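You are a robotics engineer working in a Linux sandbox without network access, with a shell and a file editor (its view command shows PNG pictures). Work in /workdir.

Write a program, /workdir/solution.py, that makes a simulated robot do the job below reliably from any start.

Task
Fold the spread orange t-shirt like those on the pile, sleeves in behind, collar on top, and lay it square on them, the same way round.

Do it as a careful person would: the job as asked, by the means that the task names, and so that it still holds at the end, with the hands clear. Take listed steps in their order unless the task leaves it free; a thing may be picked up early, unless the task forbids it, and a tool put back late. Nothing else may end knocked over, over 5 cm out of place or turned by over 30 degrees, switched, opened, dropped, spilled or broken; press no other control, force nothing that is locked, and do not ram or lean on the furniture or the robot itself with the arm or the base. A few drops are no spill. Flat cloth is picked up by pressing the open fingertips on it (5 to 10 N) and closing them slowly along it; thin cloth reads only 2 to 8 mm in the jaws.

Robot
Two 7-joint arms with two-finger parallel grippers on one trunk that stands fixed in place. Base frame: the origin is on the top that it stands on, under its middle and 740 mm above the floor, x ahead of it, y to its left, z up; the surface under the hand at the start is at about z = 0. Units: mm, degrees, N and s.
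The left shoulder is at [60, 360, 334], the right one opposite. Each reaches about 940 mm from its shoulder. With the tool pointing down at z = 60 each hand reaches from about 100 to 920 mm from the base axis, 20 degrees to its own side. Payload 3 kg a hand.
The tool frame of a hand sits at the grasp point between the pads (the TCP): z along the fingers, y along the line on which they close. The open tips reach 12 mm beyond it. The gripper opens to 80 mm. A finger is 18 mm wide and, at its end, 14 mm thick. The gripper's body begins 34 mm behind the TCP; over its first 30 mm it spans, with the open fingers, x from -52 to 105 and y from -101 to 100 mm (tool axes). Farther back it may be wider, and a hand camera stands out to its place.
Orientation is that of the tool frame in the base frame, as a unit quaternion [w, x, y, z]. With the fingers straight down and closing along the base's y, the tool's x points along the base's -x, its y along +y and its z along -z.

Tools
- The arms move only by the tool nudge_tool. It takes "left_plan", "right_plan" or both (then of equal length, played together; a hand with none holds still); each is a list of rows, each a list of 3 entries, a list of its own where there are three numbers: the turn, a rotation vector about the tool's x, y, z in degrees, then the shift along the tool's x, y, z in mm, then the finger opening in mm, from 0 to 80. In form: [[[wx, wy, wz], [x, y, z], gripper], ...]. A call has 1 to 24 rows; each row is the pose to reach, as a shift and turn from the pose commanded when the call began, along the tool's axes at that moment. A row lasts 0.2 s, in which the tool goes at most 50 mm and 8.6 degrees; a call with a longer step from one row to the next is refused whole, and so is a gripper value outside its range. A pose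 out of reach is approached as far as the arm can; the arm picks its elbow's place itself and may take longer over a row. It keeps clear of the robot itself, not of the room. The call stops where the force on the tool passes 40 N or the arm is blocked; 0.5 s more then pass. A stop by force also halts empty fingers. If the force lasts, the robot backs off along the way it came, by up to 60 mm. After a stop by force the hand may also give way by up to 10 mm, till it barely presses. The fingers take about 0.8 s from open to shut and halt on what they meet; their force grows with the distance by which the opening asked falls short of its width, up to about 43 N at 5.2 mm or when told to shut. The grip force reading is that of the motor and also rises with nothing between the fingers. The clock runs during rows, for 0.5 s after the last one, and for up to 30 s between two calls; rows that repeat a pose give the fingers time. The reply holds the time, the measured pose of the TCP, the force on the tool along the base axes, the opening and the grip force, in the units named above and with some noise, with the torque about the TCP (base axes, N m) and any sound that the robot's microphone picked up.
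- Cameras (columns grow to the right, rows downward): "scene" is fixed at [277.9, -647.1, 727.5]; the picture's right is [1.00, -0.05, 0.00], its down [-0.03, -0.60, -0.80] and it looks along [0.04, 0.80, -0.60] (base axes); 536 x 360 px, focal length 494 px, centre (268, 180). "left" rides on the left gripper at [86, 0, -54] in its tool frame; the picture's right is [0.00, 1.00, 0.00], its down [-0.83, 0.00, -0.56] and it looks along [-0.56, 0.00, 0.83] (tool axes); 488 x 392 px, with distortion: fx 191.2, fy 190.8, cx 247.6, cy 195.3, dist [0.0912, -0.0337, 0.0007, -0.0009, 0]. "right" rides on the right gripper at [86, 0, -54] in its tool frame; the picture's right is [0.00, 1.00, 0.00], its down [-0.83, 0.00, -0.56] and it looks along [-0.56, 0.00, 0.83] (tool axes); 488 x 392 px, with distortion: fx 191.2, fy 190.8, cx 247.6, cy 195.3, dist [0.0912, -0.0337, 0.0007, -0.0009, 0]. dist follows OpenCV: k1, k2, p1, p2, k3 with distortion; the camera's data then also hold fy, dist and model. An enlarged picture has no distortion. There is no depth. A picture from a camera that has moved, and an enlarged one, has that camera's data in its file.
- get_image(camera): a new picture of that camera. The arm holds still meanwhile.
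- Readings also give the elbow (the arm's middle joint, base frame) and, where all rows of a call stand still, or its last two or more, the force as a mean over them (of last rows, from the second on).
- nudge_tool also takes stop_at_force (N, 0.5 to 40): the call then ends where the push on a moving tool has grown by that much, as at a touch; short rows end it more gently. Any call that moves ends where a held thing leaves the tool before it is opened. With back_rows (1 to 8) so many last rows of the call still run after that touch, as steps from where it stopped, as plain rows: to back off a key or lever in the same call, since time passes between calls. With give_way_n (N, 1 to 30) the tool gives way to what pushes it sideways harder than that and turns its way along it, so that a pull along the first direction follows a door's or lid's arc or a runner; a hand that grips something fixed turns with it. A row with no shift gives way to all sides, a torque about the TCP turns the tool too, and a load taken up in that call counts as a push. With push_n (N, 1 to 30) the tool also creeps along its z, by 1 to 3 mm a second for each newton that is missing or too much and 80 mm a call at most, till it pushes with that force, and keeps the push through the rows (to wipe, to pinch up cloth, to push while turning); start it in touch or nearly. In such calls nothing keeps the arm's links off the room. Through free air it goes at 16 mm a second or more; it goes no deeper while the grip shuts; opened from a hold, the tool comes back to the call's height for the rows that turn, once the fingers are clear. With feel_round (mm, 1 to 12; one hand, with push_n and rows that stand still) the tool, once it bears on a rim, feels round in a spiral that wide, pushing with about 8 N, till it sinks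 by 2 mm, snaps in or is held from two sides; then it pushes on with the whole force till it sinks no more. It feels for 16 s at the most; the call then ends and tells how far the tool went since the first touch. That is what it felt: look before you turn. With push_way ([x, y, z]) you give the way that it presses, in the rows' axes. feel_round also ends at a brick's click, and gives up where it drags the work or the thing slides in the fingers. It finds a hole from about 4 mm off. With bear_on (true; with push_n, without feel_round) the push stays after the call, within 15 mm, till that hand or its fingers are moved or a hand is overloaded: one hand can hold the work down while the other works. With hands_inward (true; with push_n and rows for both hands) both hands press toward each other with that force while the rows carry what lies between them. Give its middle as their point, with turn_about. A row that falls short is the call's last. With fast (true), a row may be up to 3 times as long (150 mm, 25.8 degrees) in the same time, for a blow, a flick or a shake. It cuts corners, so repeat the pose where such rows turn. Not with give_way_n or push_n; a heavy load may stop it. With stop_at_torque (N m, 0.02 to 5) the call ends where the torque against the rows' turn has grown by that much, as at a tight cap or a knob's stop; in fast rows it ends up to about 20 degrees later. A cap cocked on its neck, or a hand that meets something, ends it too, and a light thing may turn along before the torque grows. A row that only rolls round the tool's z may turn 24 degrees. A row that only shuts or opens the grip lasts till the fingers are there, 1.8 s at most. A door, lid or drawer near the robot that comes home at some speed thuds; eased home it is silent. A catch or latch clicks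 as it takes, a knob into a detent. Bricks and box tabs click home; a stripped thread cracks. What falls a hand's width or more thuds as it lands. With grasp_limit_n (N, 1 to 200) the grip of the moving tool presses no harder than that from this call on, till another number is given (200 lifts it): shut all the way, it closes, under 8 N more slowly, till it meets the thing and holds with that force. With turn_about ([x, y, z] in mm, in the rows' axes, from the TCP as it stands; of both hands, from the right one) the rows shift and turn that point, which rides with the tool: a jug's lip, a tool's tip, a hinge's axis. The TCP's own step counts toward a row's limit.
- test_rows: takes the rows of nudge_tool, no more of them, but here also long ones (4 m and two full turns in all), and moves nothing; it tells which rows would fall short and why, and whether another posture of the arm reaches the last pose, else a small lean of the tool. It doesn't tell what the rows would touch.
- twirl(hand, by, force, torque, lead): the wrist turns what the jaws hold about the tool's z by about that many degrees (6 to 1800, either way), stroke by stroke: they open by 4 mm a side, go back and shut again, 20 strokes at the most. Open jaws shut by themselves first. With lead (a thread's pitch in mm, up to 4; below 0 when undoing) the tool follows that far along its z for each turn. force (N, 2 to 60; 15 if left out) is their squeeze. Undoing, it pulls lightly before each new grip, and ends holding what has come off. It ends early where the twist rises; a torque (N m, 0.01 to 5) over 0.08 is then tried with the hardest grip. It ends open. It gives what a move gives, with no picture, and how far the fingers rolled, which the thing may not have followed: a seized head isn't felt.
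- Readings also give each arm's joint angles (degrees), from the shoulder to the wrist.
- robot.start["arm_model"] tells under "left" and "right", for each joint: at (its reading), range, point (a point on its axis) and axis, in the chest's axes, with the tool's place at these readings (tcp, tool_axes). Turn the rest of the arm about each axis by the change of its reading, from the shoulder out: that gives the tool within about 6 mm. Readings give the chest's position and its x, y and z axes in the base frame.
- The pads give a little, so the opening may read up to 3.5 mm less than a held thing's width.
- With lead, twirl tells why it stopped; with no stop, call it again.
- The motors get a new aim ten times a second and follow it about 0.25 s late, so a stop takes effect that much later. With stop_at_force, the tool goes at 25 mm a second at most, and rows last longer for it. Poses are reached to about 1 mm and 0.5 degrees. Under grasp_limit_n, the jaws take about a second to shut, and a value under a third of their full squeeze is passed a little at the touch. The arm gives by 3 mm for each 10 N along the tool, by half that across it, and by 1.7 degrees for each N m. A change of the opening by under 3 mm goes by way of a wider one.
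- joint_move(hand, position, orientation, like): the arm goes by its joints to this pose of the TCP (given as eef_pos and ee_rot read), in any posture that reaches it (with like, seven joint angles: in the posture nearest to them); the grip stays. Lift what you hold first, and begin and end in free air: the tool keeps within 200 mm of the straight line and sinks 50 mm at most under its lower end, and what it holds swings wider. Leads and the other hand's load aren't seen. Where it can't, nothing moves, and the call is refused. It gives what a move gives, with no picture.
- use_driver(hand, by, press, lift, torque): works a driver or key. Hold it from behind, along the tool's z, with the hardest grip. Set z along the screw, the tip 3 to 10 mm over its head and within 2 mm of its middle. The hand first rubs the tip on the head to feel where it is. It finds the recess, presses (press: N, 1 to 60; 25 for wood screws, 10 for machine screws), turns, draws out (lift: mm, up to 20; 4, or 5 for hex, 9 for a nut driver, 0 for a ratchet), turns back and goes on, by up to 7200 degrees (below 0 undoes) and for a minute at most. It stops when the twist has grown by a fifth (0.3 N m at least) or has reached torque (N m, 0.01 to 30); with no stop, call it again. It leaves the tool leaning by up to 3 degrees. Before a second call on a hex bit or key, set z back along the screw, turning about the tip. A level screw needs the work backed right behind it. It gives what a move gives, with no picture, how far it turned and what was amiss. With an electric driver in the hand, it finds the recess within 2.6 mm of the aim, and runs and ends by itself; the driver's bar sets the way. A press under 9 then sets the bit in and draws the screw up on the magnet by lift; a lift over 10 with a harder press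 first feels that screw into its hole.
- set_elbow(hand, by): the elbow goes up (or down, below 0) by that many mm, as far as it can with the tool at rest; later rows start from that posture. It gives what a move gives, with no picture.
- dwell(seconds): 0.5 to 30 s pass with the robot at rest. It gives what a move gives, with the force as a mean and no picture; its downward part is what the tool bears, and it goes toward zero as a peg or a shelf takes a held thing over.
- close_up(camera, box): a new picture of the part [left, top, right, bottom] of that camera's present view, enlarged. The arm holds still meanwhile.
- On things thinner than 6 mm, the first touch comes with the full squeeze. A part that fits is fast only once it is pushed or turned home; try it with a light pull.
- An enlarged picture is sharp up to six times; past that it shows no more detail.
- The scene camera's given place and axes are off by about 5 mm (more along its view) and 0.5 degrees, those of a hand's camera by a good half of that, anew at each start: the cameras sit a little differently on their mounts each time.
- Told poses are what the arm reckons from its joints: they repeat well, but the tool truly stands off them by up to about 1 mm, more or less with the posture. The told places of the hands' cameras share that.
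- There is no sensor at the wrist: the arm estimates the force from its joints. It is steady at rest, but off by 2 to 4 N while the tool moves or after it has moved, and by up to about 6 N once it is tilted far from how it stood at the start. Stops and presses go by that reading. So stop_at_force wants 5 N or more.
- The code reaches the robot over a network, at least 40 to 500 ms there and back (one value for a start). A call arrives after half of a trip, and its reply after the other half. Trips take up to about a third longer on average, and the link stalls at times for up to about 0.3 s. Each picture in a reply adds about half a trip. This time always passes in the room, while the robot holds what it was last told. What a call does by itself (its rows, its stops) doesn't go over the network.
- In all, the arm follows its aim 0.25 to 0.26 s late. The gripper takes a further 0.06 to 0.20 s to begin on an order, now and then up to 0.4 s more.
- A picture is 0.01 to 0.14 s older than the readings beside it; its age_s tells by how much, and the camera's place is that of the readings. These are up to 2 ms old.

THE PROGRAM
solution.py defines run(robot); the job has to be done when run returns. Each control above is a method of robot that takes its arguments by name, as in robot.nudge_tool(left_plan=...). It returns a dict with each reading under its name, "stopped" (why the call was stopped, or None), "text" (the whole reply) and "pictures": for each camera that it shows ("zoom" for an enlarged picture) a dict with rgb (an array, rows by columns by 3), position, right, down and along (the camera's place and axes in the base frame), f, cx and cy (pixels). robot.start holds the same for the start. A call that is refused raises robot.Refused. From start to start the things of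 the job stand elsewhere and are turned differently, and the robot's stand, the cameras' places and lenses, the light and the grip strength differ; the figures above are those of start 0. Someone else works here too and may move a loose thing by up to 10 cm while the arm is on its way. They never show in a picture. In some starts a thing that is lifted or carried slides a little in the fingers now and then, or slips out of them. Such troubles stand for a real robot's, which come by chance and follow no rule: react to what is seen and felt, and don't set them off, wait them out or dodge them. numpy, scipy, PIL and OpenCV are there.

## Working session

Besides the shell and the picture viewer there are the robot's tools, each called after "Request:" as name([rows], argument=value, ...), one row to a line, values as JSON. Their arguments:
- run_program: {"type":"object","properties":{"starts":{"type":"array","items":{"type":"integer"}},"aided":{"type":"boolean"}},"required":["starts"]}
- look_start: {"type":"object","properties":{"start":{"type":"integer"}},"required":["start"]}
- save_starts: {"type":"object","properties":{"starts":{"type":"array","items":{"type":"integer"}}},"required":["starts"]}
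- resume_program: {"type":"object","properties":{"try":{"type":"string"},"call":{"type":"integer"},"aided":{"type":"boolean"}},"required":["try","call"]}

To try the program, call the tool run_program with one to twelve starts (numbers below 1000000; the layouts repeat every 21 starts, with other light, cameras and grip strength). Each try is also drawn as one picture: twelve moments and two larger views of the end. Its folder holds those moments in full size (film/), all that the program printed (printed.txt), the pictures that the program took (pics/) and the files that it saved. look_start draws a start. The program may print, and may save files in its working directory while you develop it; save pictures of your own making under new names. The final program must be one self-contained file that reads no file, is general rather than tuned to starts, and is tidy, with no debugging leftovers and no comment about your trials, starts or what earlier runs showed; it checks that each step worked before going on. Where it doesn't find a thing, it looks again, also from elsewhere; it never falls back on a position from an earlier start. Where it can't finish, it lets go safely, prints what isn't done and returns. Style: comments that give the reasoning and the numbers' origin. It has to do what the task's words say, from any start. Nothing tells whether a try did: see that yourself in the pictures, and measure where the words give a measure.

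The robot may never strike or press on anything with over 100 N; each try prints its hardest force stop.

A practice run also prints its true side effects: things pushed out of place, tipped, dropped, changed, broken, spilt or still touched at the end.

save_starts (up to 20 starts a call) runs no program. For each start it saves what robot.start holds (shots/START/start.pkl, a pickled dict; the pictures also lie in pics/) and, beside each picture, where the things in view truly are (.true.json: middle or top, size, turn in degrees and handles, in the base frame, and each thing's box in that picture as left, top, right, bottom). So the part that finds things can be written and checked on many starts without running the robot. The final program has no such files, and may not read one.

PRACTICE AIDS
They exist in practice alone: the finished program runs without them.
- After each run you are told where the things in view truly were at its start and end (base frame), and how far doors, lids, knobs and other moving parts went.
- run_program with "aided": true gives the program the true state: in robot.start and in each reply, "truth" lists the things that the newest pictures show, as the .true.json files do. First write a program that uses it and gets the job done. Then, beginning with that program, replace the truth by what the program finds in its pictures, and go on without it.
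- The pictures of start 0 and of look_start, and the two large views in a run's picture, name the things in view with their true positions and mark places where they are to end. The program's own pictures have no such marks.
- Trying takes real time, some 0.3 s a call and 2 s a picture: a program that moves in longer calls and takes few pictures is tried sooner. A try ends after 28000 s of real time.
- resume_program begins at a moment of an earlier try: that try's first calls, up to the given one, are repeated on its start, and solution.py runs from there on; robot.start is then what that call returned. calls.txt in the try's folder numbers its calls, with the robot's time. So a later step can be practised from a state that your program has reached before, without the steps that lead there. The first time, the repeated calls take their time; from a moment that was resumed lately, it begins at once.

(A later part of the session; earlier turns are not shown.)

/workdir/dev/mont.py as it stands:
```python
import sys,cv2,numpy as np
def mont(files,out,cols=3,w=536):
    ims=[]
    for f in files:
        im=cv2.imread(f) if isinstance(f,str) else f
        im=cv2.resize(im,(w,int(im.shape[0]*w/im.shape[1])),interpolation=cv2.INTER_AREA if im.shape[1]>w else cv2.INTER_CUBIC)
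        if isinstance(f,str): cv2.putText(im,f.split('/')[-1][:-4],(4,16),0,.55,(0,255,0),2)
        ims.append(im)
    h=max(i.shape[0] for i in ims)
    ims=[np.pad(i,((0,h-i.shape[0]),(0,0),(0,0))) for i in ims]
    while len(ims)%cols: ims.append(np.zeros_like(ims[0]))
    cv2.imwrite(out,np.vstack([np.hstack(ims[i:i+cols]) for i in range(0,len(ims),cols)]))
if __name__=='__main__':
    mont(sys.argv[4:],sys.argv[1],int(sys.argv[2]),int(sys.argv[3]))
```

View /workdir/dev/m.png

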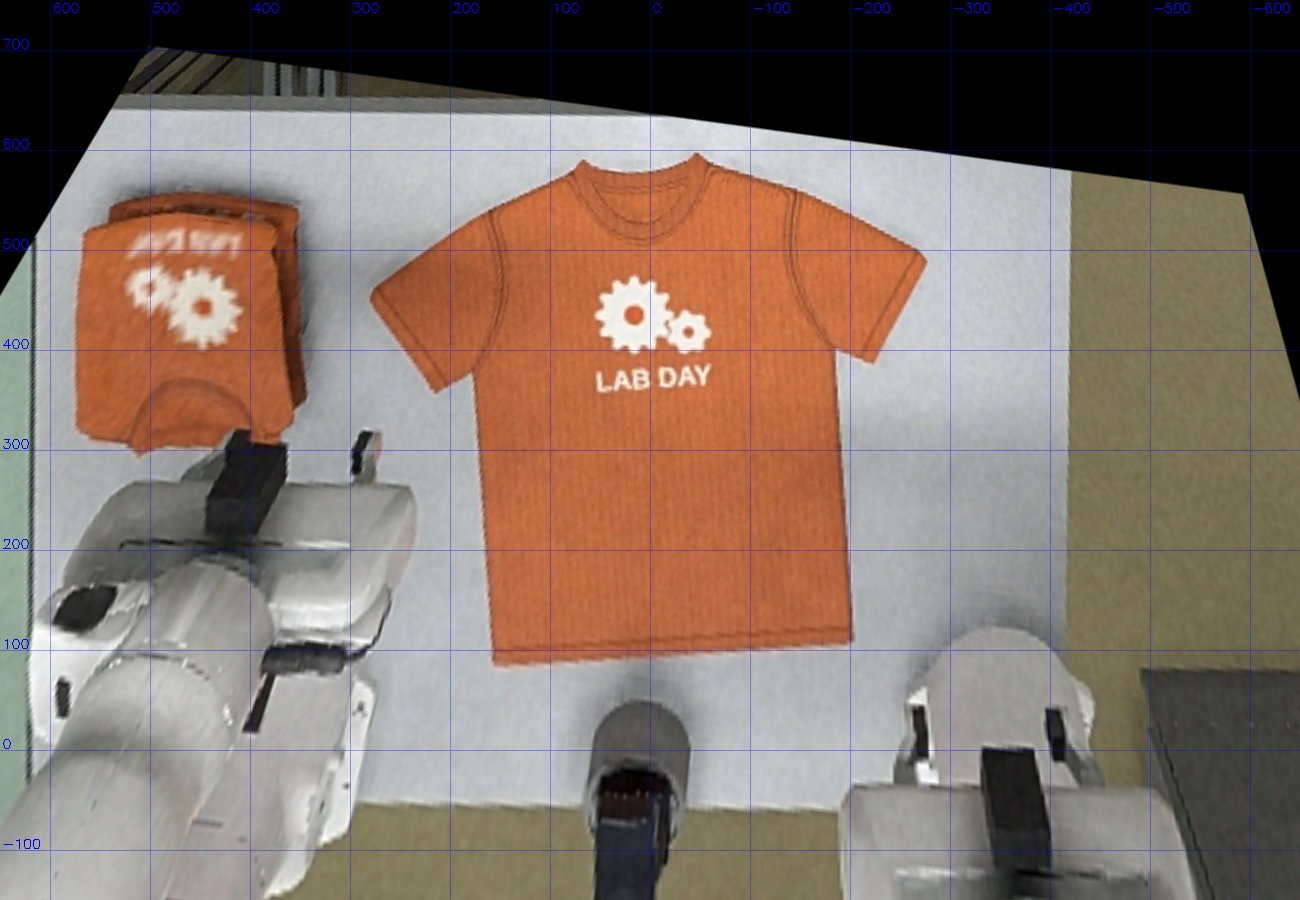

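```bash
cd /workdir; cat > dev/lib0.py <<'E'
import time
import numpy as np, cv2
from scipy.spatial.transform import Rotation as Rot

HANDS=('left','right')
DOWN=Rot.from_quat([0,1,0,0])
def down(yaw=0,tilt=0,roll=0):
    return Rot.from_euler('z',yaw,degrees=True)*DOWN*Rot.from_euler('y',tilt,degrees=True)*Rot.from_euler('x',roll,degrees=True)
def lean(ax,deg): return Rot.from_euler(ax,deg,degrees=True)
def q2R(q): return Rot.from_quat([q[1],q[2],q[3],q[0]])
def R2q(R):
    q=R.as_quat(); return [float(q[3]),float(q[0]),float(q[1]),float(q[2])]

class Bot:
    def __init__(s,robot):
        s.r=robot; s.last=robot.start; s.g={h:float(np.clip(robot.start[h+'_width'],0,80)) for h in HANDS}
        for h in HANDS:
            if robot.start[h+'_grasp_force']>5: s.g[h]=0.
        s.t0=time.time(); s.n=0; s.cmd={}
        for h in HANDS: s.sync(h)
    def sync(s,h,press=0): s.cmd[h]=(s.pos(h)+s.rot(h).apply([0,0,.3*press]),s.rot(h))
    def pos(s,h): return np.array(s.last[h+'_eef_pos'],float)
    def rot(s,h): return q2R(s.last[h+'_ee_rot'])
    def log(s,tag):
        l=s.last
        print(f"[{s.n}] {tag} t={l['t']} real={time.time()-s.t0:.0f} {l['stopped'] or ''}",*[f"| {h[0]} {l[h+'_eef_pos']} e{np.linalg.norm(s.pos(h)-s.cmd[h][0]):.0f} F{l[h+'_contact_force']} w{l[h+'_width']} g{l[h+'_grasp_force']}" for h in HANDS],flush=True)
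    def rows(s,paths,tag='',**kw):
        n=len(next(iter(paths.values())))
        k=-(-n//24); size=-(-n//k)
        for i in range(0,n,size):
            a={}
            for h,path in paths.items():
                p0,R0=s.cmd[h]; part=path[i:i+size]
                a[h+'_plan']=[[(R0.inv()*R).as_rotvec(degrees=True).tolist(),R0.inv().apply(np.asarray(p,float)-p0).tolist(),float(g)] for p,R,g in part]
                s.g[h]=part[-1][2]; s.cmd[h]=(np.asarray(part[-1][0],float),part[-1][1])
            s.last=s.r.nudge_tool(**a,**kw); s.n+=1; s.log(tag)
            for h in paths:
                if 'push_n' in kw: s.cmd[h]=(np.r_[s.cmd[h][0][:2],s.pos(h)[2]-.3*kw['push_n']],s.cmd[h][1])
                if s.last['stopped'] or np.linalg.norm(s.pos(h)-s.cmd[h][0])>15:
                    print('SYNC',h,s.last['text']); s.sync(h)
            if s.last['stopped']: break
        return s.last
    def go(s,*ways,step=40,turn=7.5,tag='',**kw):
        hs=[h for h in HANDS if any(h in w for w in ways)]
        cur={h:(*s.cmd[h],s.g[h]) for h in hs}
        paths={h:[] for h in hs}
        for w in ways:
            tg={}
            for h in hs:
                t=w.get(h,(None,None,None))
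                tg[h]=tuple(c if v is None else v for c,v in zip(cur[h],t))
            st=w.get('step',step)
            n=max([1]+[int(np.ceil(max(np.linalg.norm(np.asarray(tg[h][0])-cur[h][0])/st,np.degrees((cur[h][1].inv()*tg[h][1]).magnitude())/turn)-1e-6)) for h in hs])
            n=max(n,w.get('n',1))
            for h in hs:
                p0,R0,g0=cur[h]; p1,R1,g1=tg[h]; p1=np.asarray(p1,float)
                rv=(R0.inv()*R1).as_rotvec()
                for i in range(1,n+1):
                    f=i/n
                    paths[h].append((p0+(p1-p0)*f,R0*Rot.from_rotvec(rv*f),g0+(g1-g0)*f if w.get('ramp') else g1))
                cur[h]=(p1,R1,g1)
        return s.rows(paths,tag=tag,**kw)
    def still(s,hs,gs,tag='',**kw):
        return s.rows({h:[(*s.cmd[h],g) for g in gs] for h in hs},tag=tag,**kw)
    def pic(s,cam,sync=False):
        r=s.r.get_image(camera=cam); s.n+=1
        if 'left_eef_pos' in r: s.last={**s.last,**r}
        if sync:
            for h in HANDS: s.sync(h)
        for t in r.get('truth',[]):
            if 'own_corners' in t: print('  truth',cam,{k:v for k,v in t.items() if k not in('box','corners','name')})
        return r['pictures'][cam]
    def zoom(s,cam,box):
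        r=s.r.close_up(camera=cam,box=[int(b) for b in box]); s.n+=1
        return r['pictures']['zoom']
def LR(l,r,Rl=None,Rr=None,g=None,**kw): return {'left':(l,Rl,g),'right':(r,Rr,g),**kw}
E
cat > dev/e2.py <<'E'
def run(robot):
    b=Bot(robot)
    T=[t for t in robot.start['truth'] if 'own_corners' in t][0]
    c=np.array(T['own_corners'])[:,:2]; hem=(c[0]+c[1])/2; nk=np.array(T['neck'][:2])
    u=(nk-hem)/np.linalg.norm(nk-hem); v=np.array([-u[1],u[0]]); yaw=np.degrees(np.arctan2(u[1],u[0]))
    P=lambda a,l,z: np.r_[hem+a*u+l*v,z]
    b.go(LR([500,440,400],[450,-60,480],down(0,18),down(0,18),80),tag='look')
    b.pic('left'); b.pic('right',True); b.zoom('right',[100,0,390,260]); b.zoom('left',[160,30,340,230])
    # slide
    b.go(LR(P(440,135,80),P(440,-135,80),down(yaw),down(yaw),30),LR(P(440,135,20),P(440,-135,20)),tag='over')
    b.still(HANDS,[30]*3,push_n=5,tag='press')
    hem2=np.array([135.,-20]); Q=lambda a,l,z: np.r_[hem2+[a,l],z]
    zl,zr=b.cmd['left'][0][2],b.cmd['right'][0][2]
    b.go(LR(Q(440,135,zl),Q(440,-135,zr),down(0),down(0)),step=12,push_n=5,tag='slide')
    b.go(LR(Q(440,135,80),Q(440,-135,80)),LR([400,230,300],[450,-60,480],down(-90),down(0,18),80),tag='look')
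    r=b.pic('right',True)
    T=[t for t in b.last['truth'] if 'own_corners' in t][0]
    c=np.array(T['own_corners'])[:,:2]; hem=(c[0]+c[1])/2; nk=np.array(T['neck'][:2])
    u=(nk-hem)/np.linalg.norm(nk-hem); v=np.array([-u[1],u[0]]); yaw=np.degrees(np.arctan2(u[1],u[0]))
    b.go(LR(P(60,-50,200),P(462,-107,200),down(yaw-170),down(yaw),36),LR(P(15,-107,70),P(462,-107,70),down(yaw-180)),LR(P(15,-107,20),P(462,-107,20)),tag='over')
    b.still(HANDS,[36]*3,push_n=7,tag='press')
    b.still(HANDS,[24,12,0],push_n=7,tag='close')
    b.pic('left'); b.pic('right')
    W=lambda y,z,**k: LR([148,y,z],[599,y,z],down(-180),down(0),**k)
    y0=P(240,-107,0)[1]
    b.go(W(y0+5,60),W(y0+20,250),W(y0,420),W(-300,420),step=30,tag='lift')
    b.pic('scene'); b.pic('left')
    b.go(W(-270,385),W(80,50),W(95,24),step=22,tag='lay')
    b.pic('scene')
    b.still(HANDS,[30],tag='open')
    b.go(W(95,80),LR([300,150,300],[450,-60,480],down(-120),down(0,18),80),tag='look')
    b.pic('right',True); b.zoom('right',[100,0,390,260]); b.pic('scene')
E
cat dev/lib0.py dev/e2.py > solution.py
```

```text
(no output)
```

Request:
run_program(starts=[18], aided=true)

```text
start 18: the program crashed; ended at 43 s after 20 calls; force stops 0; side effects: lab tee is still touched; picture: runs/005_start18/film.png
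truly, at the start (base frame, mm): spread orange t-shirt middle [361.0, -11.0, 2.0], its own corners (two of the hem, then the upper outer ends) [[88.0, 150.0, 2.0], [116.0, -213.0, 3.0], [509.0, -275.0, 3.0], [466.0, 272.0, 2.0]], the middle of its top edge [584.0, 6.0, 2.0], 100% lying open; folded orange t-shirt middle [437.0, 446.0, 31.0], turned 91.0 degrees; folded orange t-shirt middle [440.0, 442.0, 10.0], turned 89.0 degrees
truly, at the end (base frame, mm): spread orange t-shirt middle [392.0, -191.0, 276.0], its own corners (two of the hem, then the upper outer ends) [[131.0, -155.0, 132.0], [136.0, -191.0, 342.0], [523.0, -210.0, 250.0], [506.0, -176.0, 35.0]], the middle of its top edge [613.0, -209.0, 299.0], 11% lying open
, approached as far as the arm can: row 1 (row 1: the arm would meet the other arm; short by 16.0 mm and 0.0 degrees)
right_eef_pos: [597.2, -201.6, 412.5]
right_ee_rot: [-0.003, 0.001, 1.0, 0.0]
right_contact_force: [-1.8, -0.7, 0.6]
right_torque: [0.14, 0.08, 0.01]
right_width: 3.5
right_grasp_force: 7.3
right_joint angles: [-73.7, 6.1, 92.9, 106.6, -6.3, 74.1, 21.2]
right_elbow: [147.0, -364.9, 649.0]
left joints allow a turn about the tool's z of: [100.0, -220.0]
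right joints allow a turn about the tool's z of: [100.0, -270.0]
chest position: [0.0, -0.0, 334.0]
chest axes: [[1.0, 0.0, 0.0], [0.0, 1.0, 0.0], [0.0, 0.0, 1.0]]
SYNC right t: 42.3
left_eef_pos: [146.3, -177.2, 418.4]
left_ee_rot: [0.0, 1.0, -0.002, 0.001]
left_contact_force: [1.3, -0.1, -0.8]
left_torque: [-0.17, 0.07, -0.03]
left_width: 4.4
left_grasp_force: 11.7
left_joint angles: [45.5, -4.0, 34.4, 109.6, 2.3, 73.6, -101.0]
left_elbow: [59.3, 294.9, 654.0]
left hand out of reach, approached as far as the arm can: row 1 (row 1: the arm would meet the other arm; short by 16.0 mm and 0.0 degrees)
right_eef_pos: [597.2, -201.6, 412.5]
right_ee_rot: [-0.003, 0.001, 1.0, 0.0]
right_contact_force: [-1.8, -0.7, 0.6]
right_torque: [0.14, 0.08, 0.01]
right_width: 3.5
right_grasp_force: 7.3
right_joint angles: [-73.7, 6.1, 92.9, 106.6, -6.3, 74.1, 21.2]
right_elbow: [147.0, -364.9, 649.0]
left joints allow a turn about the tool's z of: [100.0, -220.0]
right joints allow a turn about the tool's z of: [100.0, -270.0]
chest position: [0.0, -0.0, 334.0]
chest axes: [[1.0, 0.0, 0.0], [0.0, 1.0, 0.0], [0.0, 0.0, 1.0]]
Traceback (most recent call last):
  File "solution.py", line 104, in run
    b.go(W(-270,385),W(80,50),W(95,24),step=22,tag='lay')
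    ~~~~^^^^^^^^^^^^^^^^^^^^^^^^^^^^^^^^^^^^^^^^^^^^^^^^^
  File "solution.py", line 62, in go
    return s.rows(paths,tag=tag,**kw)
           ~~~~~~^^^^^^^^^^^^^^^^^^^^
  File "solution.py", line 36, in rows
    s.last=s.r.nudge_tool(**a,**kw); s.n+=1; s.log(tag)
           ~~~~~~~~~~~~~~^^^^^^^^^^
Refused: row 1 steps farther than a row can; nothing moved
```

View /workdir/runs/005_start18/film.png

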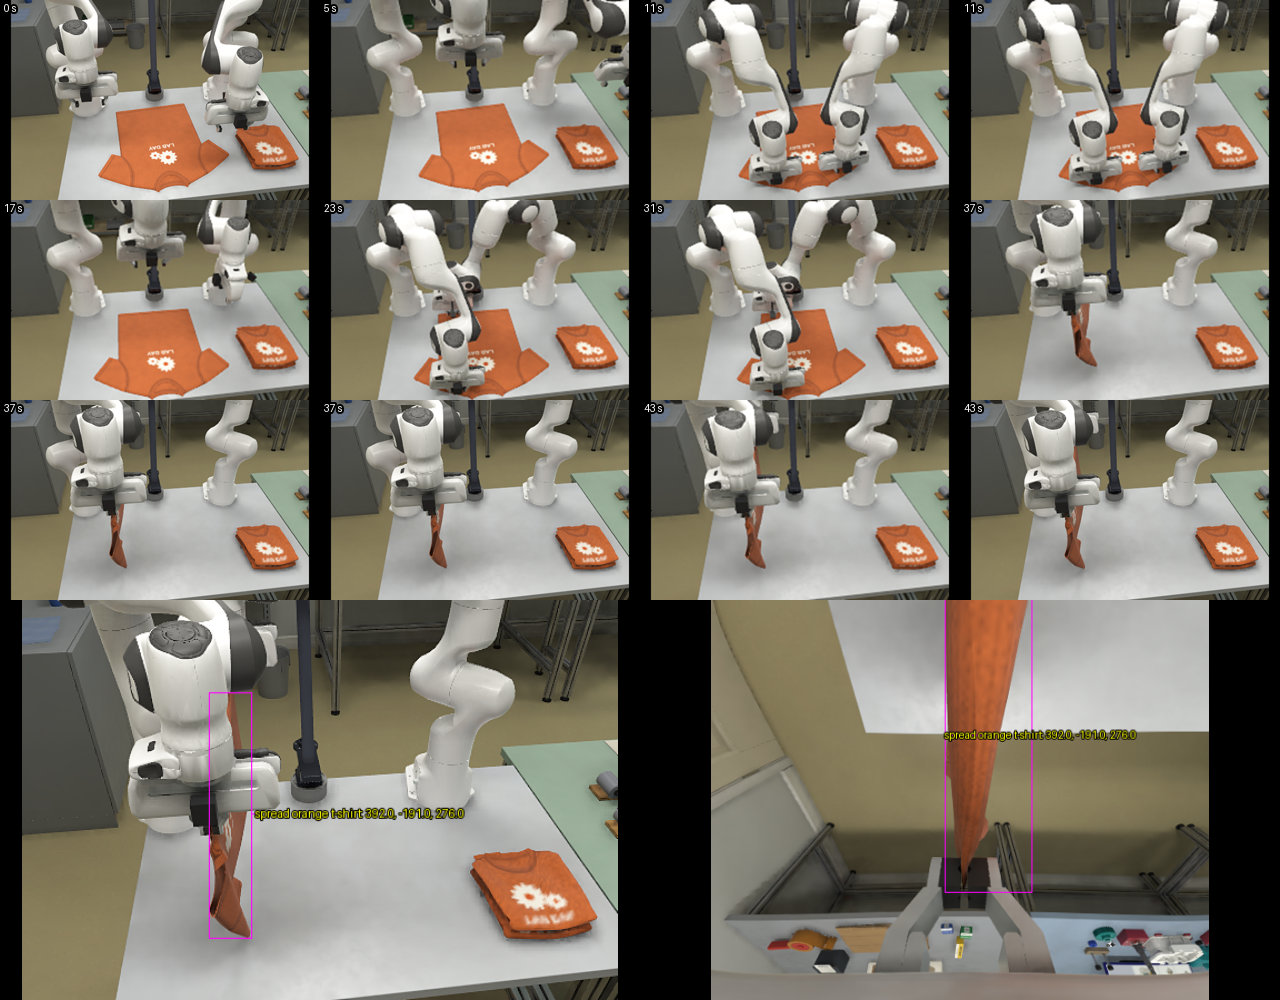

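```bash
cd /workdir/runs/005_start18; grep -E '^\[|truth|reach|joint angles' printed.txt | cut -c1-280; cd /workdir; R=runs/005_start18; python3 dev/mont.py dev/m.png 3 600 $R/pics/00[1-9]*.png $R/pics/01*.png $R/pics/02*.png; ls $R/pics; cat $R/pics/*zoom*.json
```

```text
[1] look t=2.9 real=2  | l [499.8, 440.0, 399.5] e1 F[1.4, -1.5, -1.8] w80.1 g0.1 | r [450.4, -61.2, 479.8] e1 F[0.1, 0.2, 0.9] w80.1 g0.0
  truth left {'centre': [361.0, -11.0, 2.0], 'top_z': 8.0, 'own_corners': [[88.0, 150.0, 2.0], [116.0, -213.0, 3.0], [509.0, -275.0, 3.0], [466.0, 272.0, 2.0]], 'lies_open': 1.0, 'neck': [584.0, 6.0, 2.0]}
  truth right {'centre': [361.0, -11.0, 2.0], 'top_z': 8.0, 'own_corners': [[88.0, 150.0, 2.0], [116.0, -213.0, 3.0], [509.0, -275.0, 3.0], [466.0, 272.0, 2.0]], 'lies_open': 1.0, 'neck': [584.0, 6.0, 2.0]}
[6] over t=9.7 real=10  | l [530.7, 136.8, 20.3] e1 F[1.5, -2.7, 0.0] w29.9 g0.0 | r [549.9, -131.7, 20.5] e1 F[0.0, -1.3, -0.1] w29.7 g0.1
[7] press t=11.2 real=14  | l [531.0, 137.0, 15.2] e5 F[1.8, -1.8, 0.2] w29.7 g0.2 | r [550.4, -131.6, 15.0] e5 F[0.1, -1.2, 1.8] w29.7 g0.0
[8] slide t=13.0 real=23  | l [575.2, 115.2, 14.6] e1 F[-0.7, -0.1, 5.0] w29.7 g0.1 | r [572.9, -154.6, 14.4] e2 F[-0.9, 1.5, 3.3] w29.7 g0.1
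[9] look t=17.5 real=30  | l [400.6, 229.8, 300.6] e1 F[0.8, 0.5, 1.3] w79.9 g0.0 | r [450.4, -58.8, 479.8] e1 F[-1.0, 0.0, -0.3] w79.9 g0.0
  truth right {'centre': [393.0, -20.0, 2.0], 'top_z': 7.0, 'own_corners': [[134.0, 163.0, 2.0], [134.0, -202.0, 2.0], [520.0, -293.0, 2.0], [521.0, 255.0, 2.0]], 'lies_open': 1.0, 'neck': [617.0, -20.0, 2.0]}
[11] over t=22.6 real=36  | l [147.6, -124.7, 19.1] e2 F[0.1, -1.2, 1.4] w35.9 g0.0 | r [593.6, -128.2, 19.7] e3 F[0.1, -0.8, -0.4] w35.4 g0.0
[12] press t=24.0 real=44  | l [147.5, -124.9, 15.1] e5 F[0.4, -0.5, 6.6] w35.9 g0.1 | r [594.5, -127.7, 14.1] e6 F[-1.7, -0.6, 9.0] w35.4 g0.1
[13] close t=30.9 real=97  | l [147.8, -125.5, 14.9] e2 F[1.7, -2.1, 6.5] w4.4 g11.2 | r [594.5, -127.9, 14.3] e3 F[-0.3, -2.4, 7.0] w3.7 g7.6
  truth left {'centre': [394.0, -28.0, 3.0], 'top_z': 20.0, 'own_corners': [[133.0, 145.0, 2.0], [134.0, -188.0, 3.0], [526.0, -280.0, 2.0], [518.0, 239.0, 2.0]], 'lies_open': 0.98, 'neck': [617.0, -35.0, 2.0]}
  truth right {'centre': [394.0, -28.0, 3.0], 'top_z': 20.0, 'own_corners': [[133.0, 145.0, 2.0], [134.0, -188.0, 3.0], [526.0, -280.0, 2.0], [518.0, 239.0, 2.0]], 'lies_open': 0.98, 'neck': [617.0, -35.0, 2.0]}
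[16] lift t=37.1 real=145  | l [146.2, -172.4, 419.4] e128 F[1.3, 0.3, 0.8] w4.4 g11.1 | r [598.0, -183.5, 419.1] e117 F[-0.5, -0.9, 0.3] w3.5 g7.8
left_joint angles: [45.4, -5.0, 34.1, 110.4, 2.9, 73.7, -101.6]
left hand out of reach, approached as far as the arm can: row 17 (row 17: the arm would meet the other arm; short by 11.0 mm and 0.0 degrees)
right_joint angles: [26.7, 0.9, -8.6, 104.5, 0.4, 75.0, 18.1]
left_joint angles: [45.4, -5.0, 34.1, 110.4, 2.9, 73.7, -101.6]
left hand out of reach, approached as far as the arm can: row 17 (row 17: the arm would meet the other arm; short by 11.0 mm and 0.0 degrees)
right_joint angles: [26.7, 0.9, -8.6, 104.5, 0.4, 75.0, 18.1]
  truth scene {'centre': [393.0, -181.0, 280.0], 'top_z': 418.0, 'own_corners': [[134.0, -157.0, 133.0], [137.0, -187.0, 343.0], [526.0, -196.0, 256.0], [509.0, -168.0, 41.0]], 'lies_open': 0.11, 'neck': [614.0, -195.0, 306.0]}
  truth left {'centre': [393.0, -176.0, 280.0], 'top_z': 418.0, 'own_corners': [[134.0, -142.0, 135.0], [137.0, -186.0, 343.0], [526.0, -194.0, 256.0], [510.0, -150.0, 42.0]], 'lies_open': 0.12, 'neck': [615.0, -190.0, 305.0]}
[19] lay t=42.3 real=168  | l [146.3, -177.2, 418.4] e189 F[1.3, -0.1, -0.8] w4.4 g11.7 | r [597.2, -201.6, 412.5] e192 F[-1.8, -0.7, 0.6] w3.5 g7.3
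left_joint angles: [45.5, -4.0, 34.4, 109.6, 2.3, 73.6, -101.0]
left hand out of reach, approached as far as the arm can: row 1 (row 1: the arm would meet the other arm; short by 16.0 mm and 0.0 degrees)
right_joint angles: [-73.7, 6.1, 92.9, 106.6, -6.3, 74.1, 21.2]
left_joint angles: [45.5, -4.0, 34.4, 109.6, 2.3, 73.6, -101.0]
left hand out of reach, approached as far as the arm can: row 1 (row 1: the arm would meet the other arm; short by 16.0 mm and 0.0 degrees)
right_joint angles: [-73.7, 6.1, 92.9, 106.6, -6.3, 74.1, 21.2]
000_left.json
000_left.png
000_right.json
000_right.png
000_scene.json
000_scene.png
002_left.json
002_left.png
003_right.json
003_right.png
004_zoom.json
004_zoom.png
005_zoom.json
005_zoom.png
013_right.json
013_right.png
019_left.json
019_left.png
020_right.json
020_right.png
023_scene.json
023_scene.png
024_left.json
024_left.png
{"position": [385.4, -60.8, 555.9], "right": [0.0004, 1.0, 0.002], "down": [0.9594, -0.001, 0.2821], "along": [0.2821, 0.0018, -0.9594], "f": 299.9, "cx": 247.2, "cy": 291.0, "age_s": 0.099}{"position": [433.8, 440.3, 477.7], "right": [0.0035, 1.0, 0.0006], "down": [0.9589, -0.0035, 0.2839], "along": [0.2839, -0.0005, -0.9589], "f": 387.9, "cx": 239.1, "cy": 321.4, "age_s": 0.118}
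```

View /workdir/dev/m.png

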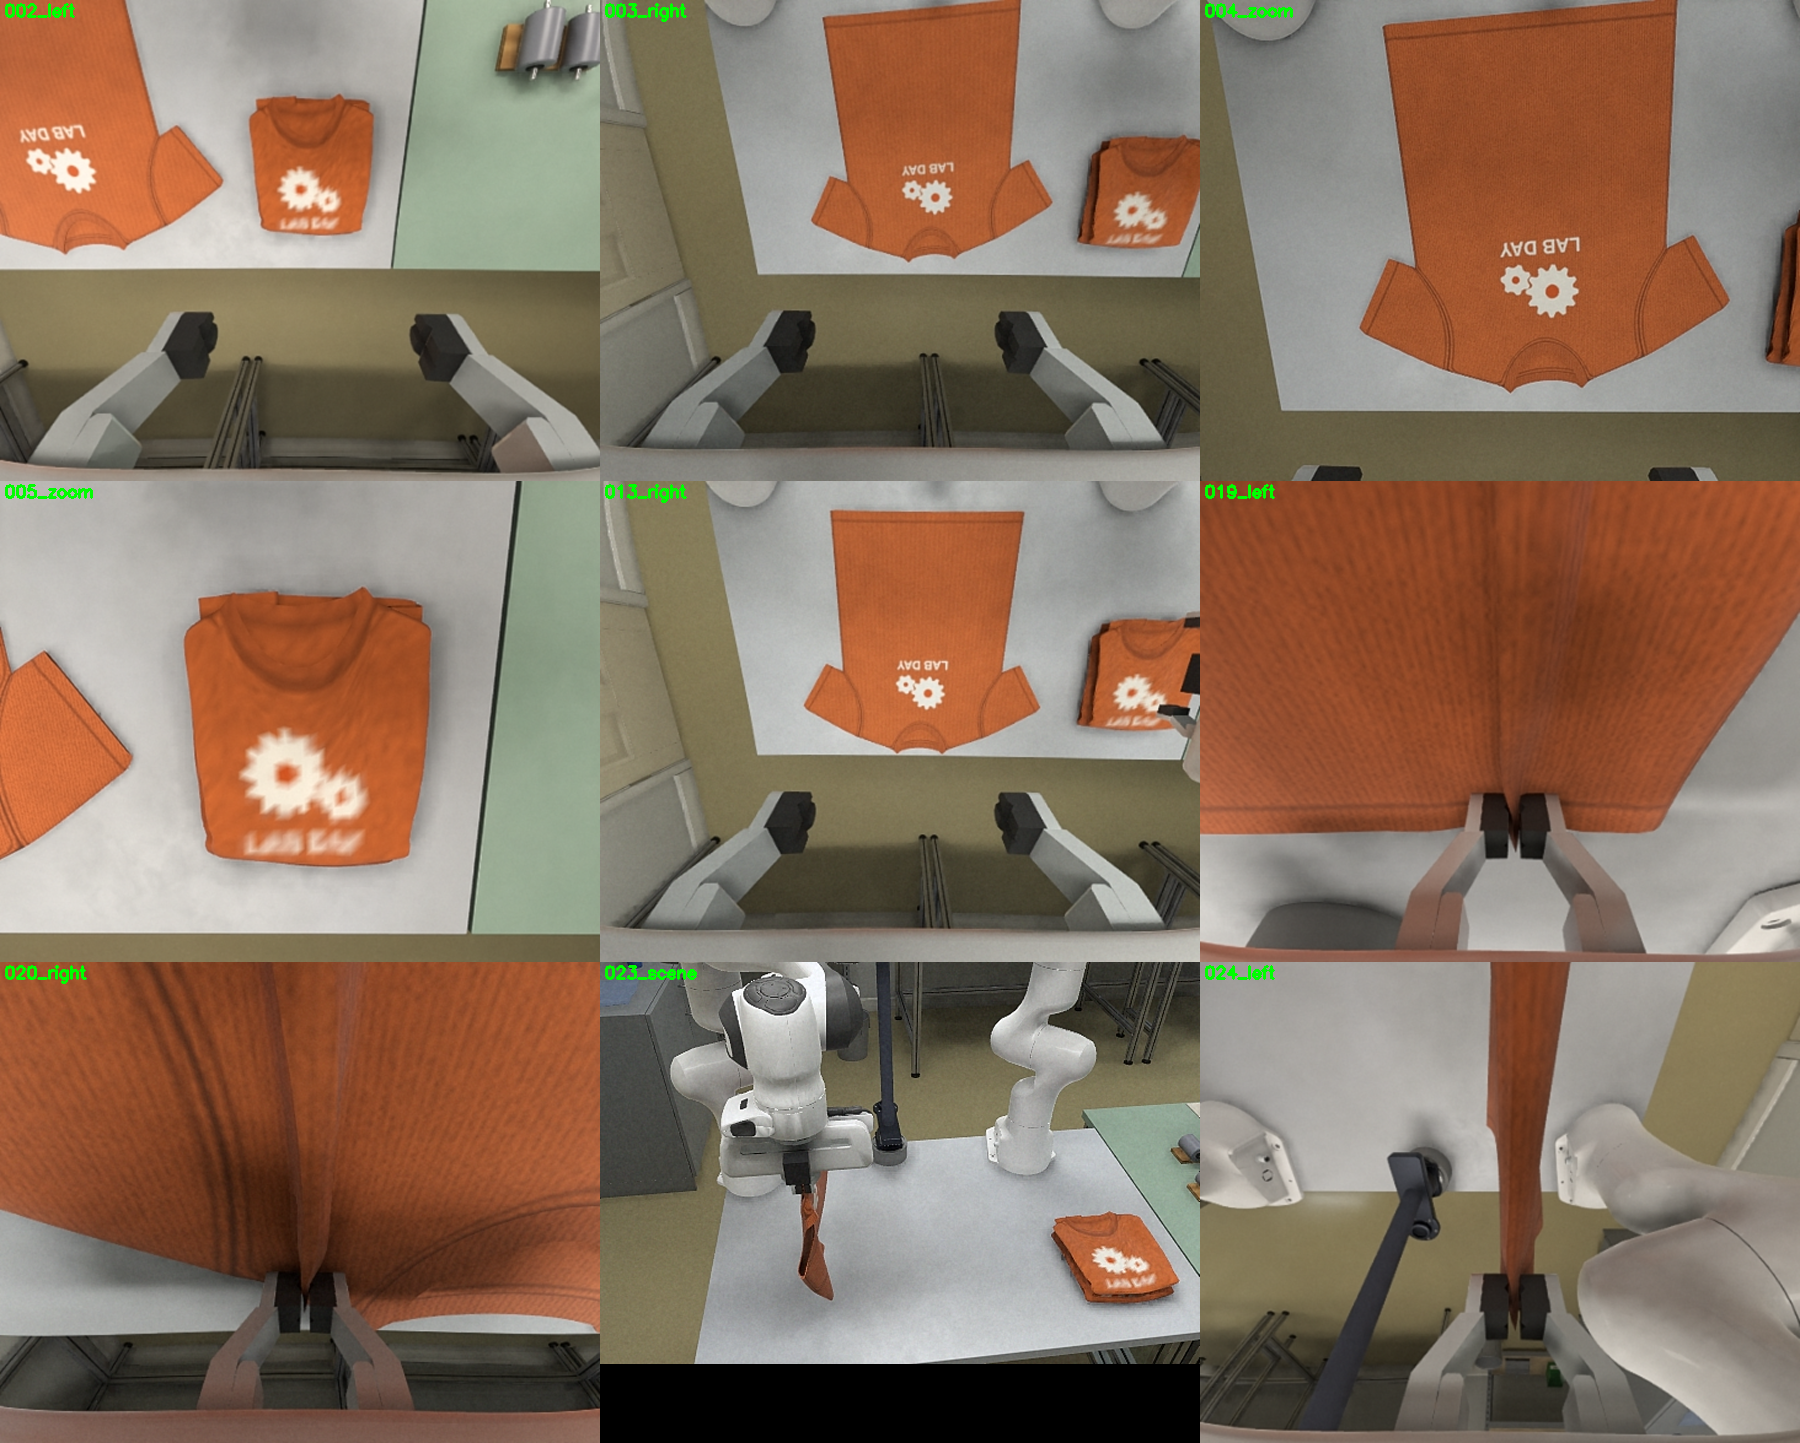

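```bash
cd /workdir; python3 - <<'E'
s=open('dev/lib0.py').read()
s=s.replace("""                if s.last['stopped'] or np.linalg.norm(s.pos(h)-s.cmd[h][0])>15:
                    print('SYNC',h,s.last['text']); s.sync(h)
            if s.last['stopped']: break
""","""            short=[l for l in s.last['text'].split('\\n') if 'reach' in l]
            if s.last['stopped'] or short:
                print('SHORT',short,[s.last[h+'_joint angles'] for h in HANDS])
                for h in paths: s.sync(h)
                raise Short()
""")
s=s.replace("class Bot:","class Short(Exception): pass\nclass Bot:")
s+='''
def frame(T):
    c=np.array(T['own_corners'])[:,:2]; hem=(c[0]+c[1])/2; nk=np.array(T['neck'][:2])
    u=(nk-hem)/np.linalg.norm(nk-hem); v=np.array([-u[1],u[0]]); yaw=np.degrees(np.arctan2(u[1],u[0]))
    return (lambda a,l,z: np.r_[hem+a*u+l*v,z]),yaw
def shirt(r): return [t for t in r['truth'] if 'own_corners' in t][0]
def bar(c,yaw,L,yl,yr,Rl=None,Rr=None,**k):
    # two hands on a rigid bar: centre c, yaw = direction from left to right hand
    d=np.array([np.cos(np.radians(yaw)),np.sin(np.radians(yaw)),0])*L/2; c=np.array(c,float)
    a,b=down(yaw+yl),down(yaw+yr)
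    return LR(c-d,c+d,a if Rl is None else Rl*a,b if Rr is None else Rr*b,**k)
def sweep(c0,y0,c1,y1,n,*a,**k):
    return [bar(np.array(c0)+(np.array(c1)-np.array(c0))*i/n,y0+(y1-y0)*i/n,*a,**k) for i in range(1,n+1)]
def run(robot):
    b=Bot(robot)
    try: main(b)
    except Short: b.pic('scene')
'''
open('dev/lib0.py','w').write(s)
E
cat > dev/e3.py <<'E'
def main(b):
    P,yaw=frame(shirt(b.last))
    b.go(LR(P(160,50,220),P(400,-107,300),down(-45),down(90),36),LR(P(15,-107,70),P(462,-107,120),down(yaw),down(yaw+180)),LR(P(15,-107,18),P(462,-107,18)),tag='over',turn=8.4)
    b.still(HANDS,[36]*3,push_n=7,tag='press')
    b.still(HANDS,[0],push_n=7,tag='close')
    c=P(238.5,-107,0); L=450
    B=lambda c,y,**k: bar(c,y,L,0,180,**k)
    b.go(B(c+[0,5,60],yaw),B(c+[0,30,250],yaw),B(c+[0,40,415],yaw),*sweep(c+[0,40,415],yaw,[215,-10,415],-90,15,L,0,180),step=30,tag='lift')
    b.pic('scene')
    b.go(B([230,-10,385],-90),B([570,-10,50],-90),B([585,-10,24],-90),step=22,tag='lay')
    b.pic('scene')
    b.still(HANDS,[30],tag='open')
    b.go(B([585,-10,80],-90),LR([450,380,300],[450,-20,480],down(-60),down(0,18),80),tag='look')
    b.pic('right',True); b.zoom('right',[120,20,370,240]); b.pic('scene')
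E
cat dev/lib0.py dev/e3.py > solution.py
```

```text
(no output)
```

Request:
resume_program(try="005_start18", call=10, aided=true)

```text
start 18: the program ran to its end; ended at 53 s after 15 calls; force stops 0; side effects: none; picture: runs/006_start18/film.png
truly, at the start (base frame, mm): spread orange t-shirt middle [361.0, -11.0, 2.0], its own corners (two of the hem, then the upper outer ends) [[88.0, 150.0, 2.0], [116.0, -213.0, 3.0], [509.0, -275.0, 3.0], [466.0, 272.0, 2.0]], the middle of its top edge [584.0, 6.0, 2.0], 100% lying open; folded orange t-shirt middle [437.0, 446.0, 31.0], turned 91.0 degrees; folded orange t-shirt middle [440.0, 442.0, 10.0], turned 89.0 degrees
truly, at the end (base frame, mm): spread orange t-shirt middle [468.0, -32.0, 4.0], its own corners (two of the hem, then the upper outer ends) [[336.0, 228.0, 2.0], [520.0, 222.0, 12.0], [431.0, -164.0, 8.0], [241.0, -148.0, 1.0]], the middle of its top edge [498.0, -252.0, 2.0], 77% lying open; folded orange t-shirt middle [437.0, 446.0, 31.0], turned 91.0 degrees; folded orange t-shirt middle [440.0, 442.0, 10.0], turned 89.0 degrees
[1] over t=22.4 real=3  | l [266.1, 2.5, 191.9] e2 F[1.0, -0.9, 1.5] w35.9 g0.0 | r [543.1, -126.9, 267.3] e2 F[0.9, -0.4, 0.0] w35.4 g0.1
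[2] over t=25.6 real=6  | l [147.4, -124.6, 16.5] e3 F[1.2, -1.1, -0.2] w35.9 g0.1 | r [594.1, -127.4, 18.4] e2 F[-0.3, -1.5, 1.0] w35.4 g0.0
[3] press t=27.1 real=16  | l [147.6, -125.5, 15.0] e3 F[0.8, 0.6, 8.9] w35.9 g0.4 | r [593.7, -127.2, 14.2] e4 F[-1.4, -2.6, 5.7] w35.4 g0.1
[4] close t=28.6 real=27  | l [147.7, -125.3, 15.2] e3 F[1.5, -0.7, 6.6] w3.3 g41.2 | r [594.1, -127.3, 14.2] e3 F[-0.8, -2.1, 7.4] w2.9 g41.4
[5] lift t=33.4 real=69  | l [125.8, 0.3, 414.4] e2 F[1.5, -1.7, -1.9] w3.3 g41.3 | r [552.2, -141.9, 414.2] e3 F[0.2, 0.4, 0.3] w2.9 g40.9
[6] lift t=38.1 real=114  | l [214.9, 216.0, 414.9] e1 F[0.0, -1.4, -1.0] w3.1 g41.0 | r [212.9, -233.5, 415.6] e3 F[1.2, 0.0, 0.5] w2.9 g41.3
  truth scene {'centre': [215.0, -32.0, 277.0], 'top_z': 413.0, 'own_corners': [[220.0, 228.0, 128.0], [201.0, 225.0, 339.0], [202.0, -164.0, 251.0], [240.0, -153.0, 38.0]], 'lies_open': 0.1, 'neck': [215.0, -255.0, 307.0]}
[8] lay t=42.1 real=144  | l [399.8, 215.7, 217.8] e1 F[-0.5, -2.5, 0.1] w3.1 g41.0 | r [396.8, -235.0, 217.3] e3 F[-1.4, 0.8, 0.2] w2.9 g41.0
[9] lay t=45.6 real=168  | l [585.5, 214.5, 24.4] e1 F[1.7, -2.3, 0.6] w3.3 g41.2 | r [582.1, -235.7, 23.9] e3 F[-0.9, -1.0, 0.6] w2.9 g41.0
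  truth scene {'centre': [468.0, -32.0, 5.0], 'top_z': 23.0, 'own_corners': [[336.0, 228.0, 2.0], [520.0, 223.0, 12.0], [432.0, -164.0, 9.0], [241.0, -148.0, 1.0]], 'lies_open': 0.76, 'neck': [497.0, -253.0, 2.0]}
[11] open t=47.4 real=181  | l [585.3, 214.7, 24.5] e1 F[0.7, -1.3, 0.7] w30.1 g0.0 | r [581.8, -235.6, 24.0] e3 F[-0.5, -0.8, 0.1] w29.9 g0.1
[12] look t=51.5 real=190  | l [450.7, 380.3, 300.5] e1 F[1.0, -2.1, 0.9] w80.1 g0.1 | r [448.7, -19.4, 480.5] e2 F[-0.2, -0.2, 0.4] w80.1 g0.1
  truth right {'centre': [468.0, -32.0, 4.0], 'top_z': 22.0, 'own_corners': [[336.0, 228.0, 2.0], [520.0, 222.0, 12.0], [431.0, -164.0, 8.0], [241.0, -148.0, 1.0]], 'lies_open': 0.77, 'neck': [498.0, -252.0, 2.0]}
  truth scene {'centre': [468.0, -32.0, 4.0], 'top_z': 22.0, 'own_corners': [[336.0, 228.0, 2.0], [520.0, 222.0, 12.0], [431.0, -164.0, 8.0], [241.0, -148.0, 1.0]], 'lies_open': 0.77, 'neck': [498.0, -252.0, 2.0]}
```

```bash
cd /workdir; R=runs/006_start18; ls $R/pics $R/film; python3 dev/mont.py dev/m.png 2 900 $(ls $R/pics/*.png | tail -5) $R/film/05*
```

```text
runs/006_start18/film:
00_0s.png
01_5s.png
02_11s.png
03_17s.png
04_26s.png
05_33s.png
06_38s.png
07_46s.png
08_46s.png
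09_52s.png
10_53s.png
11_53s.png

runs/006_start18/pics:
014_right.json
014_right.png
023_scene.json
023_scene.png
027_scene.json
027_scene.png
031_right.json
031_right.png
032_zoom.json
032_zoom.png
033_scene.json
033_scene.png
```

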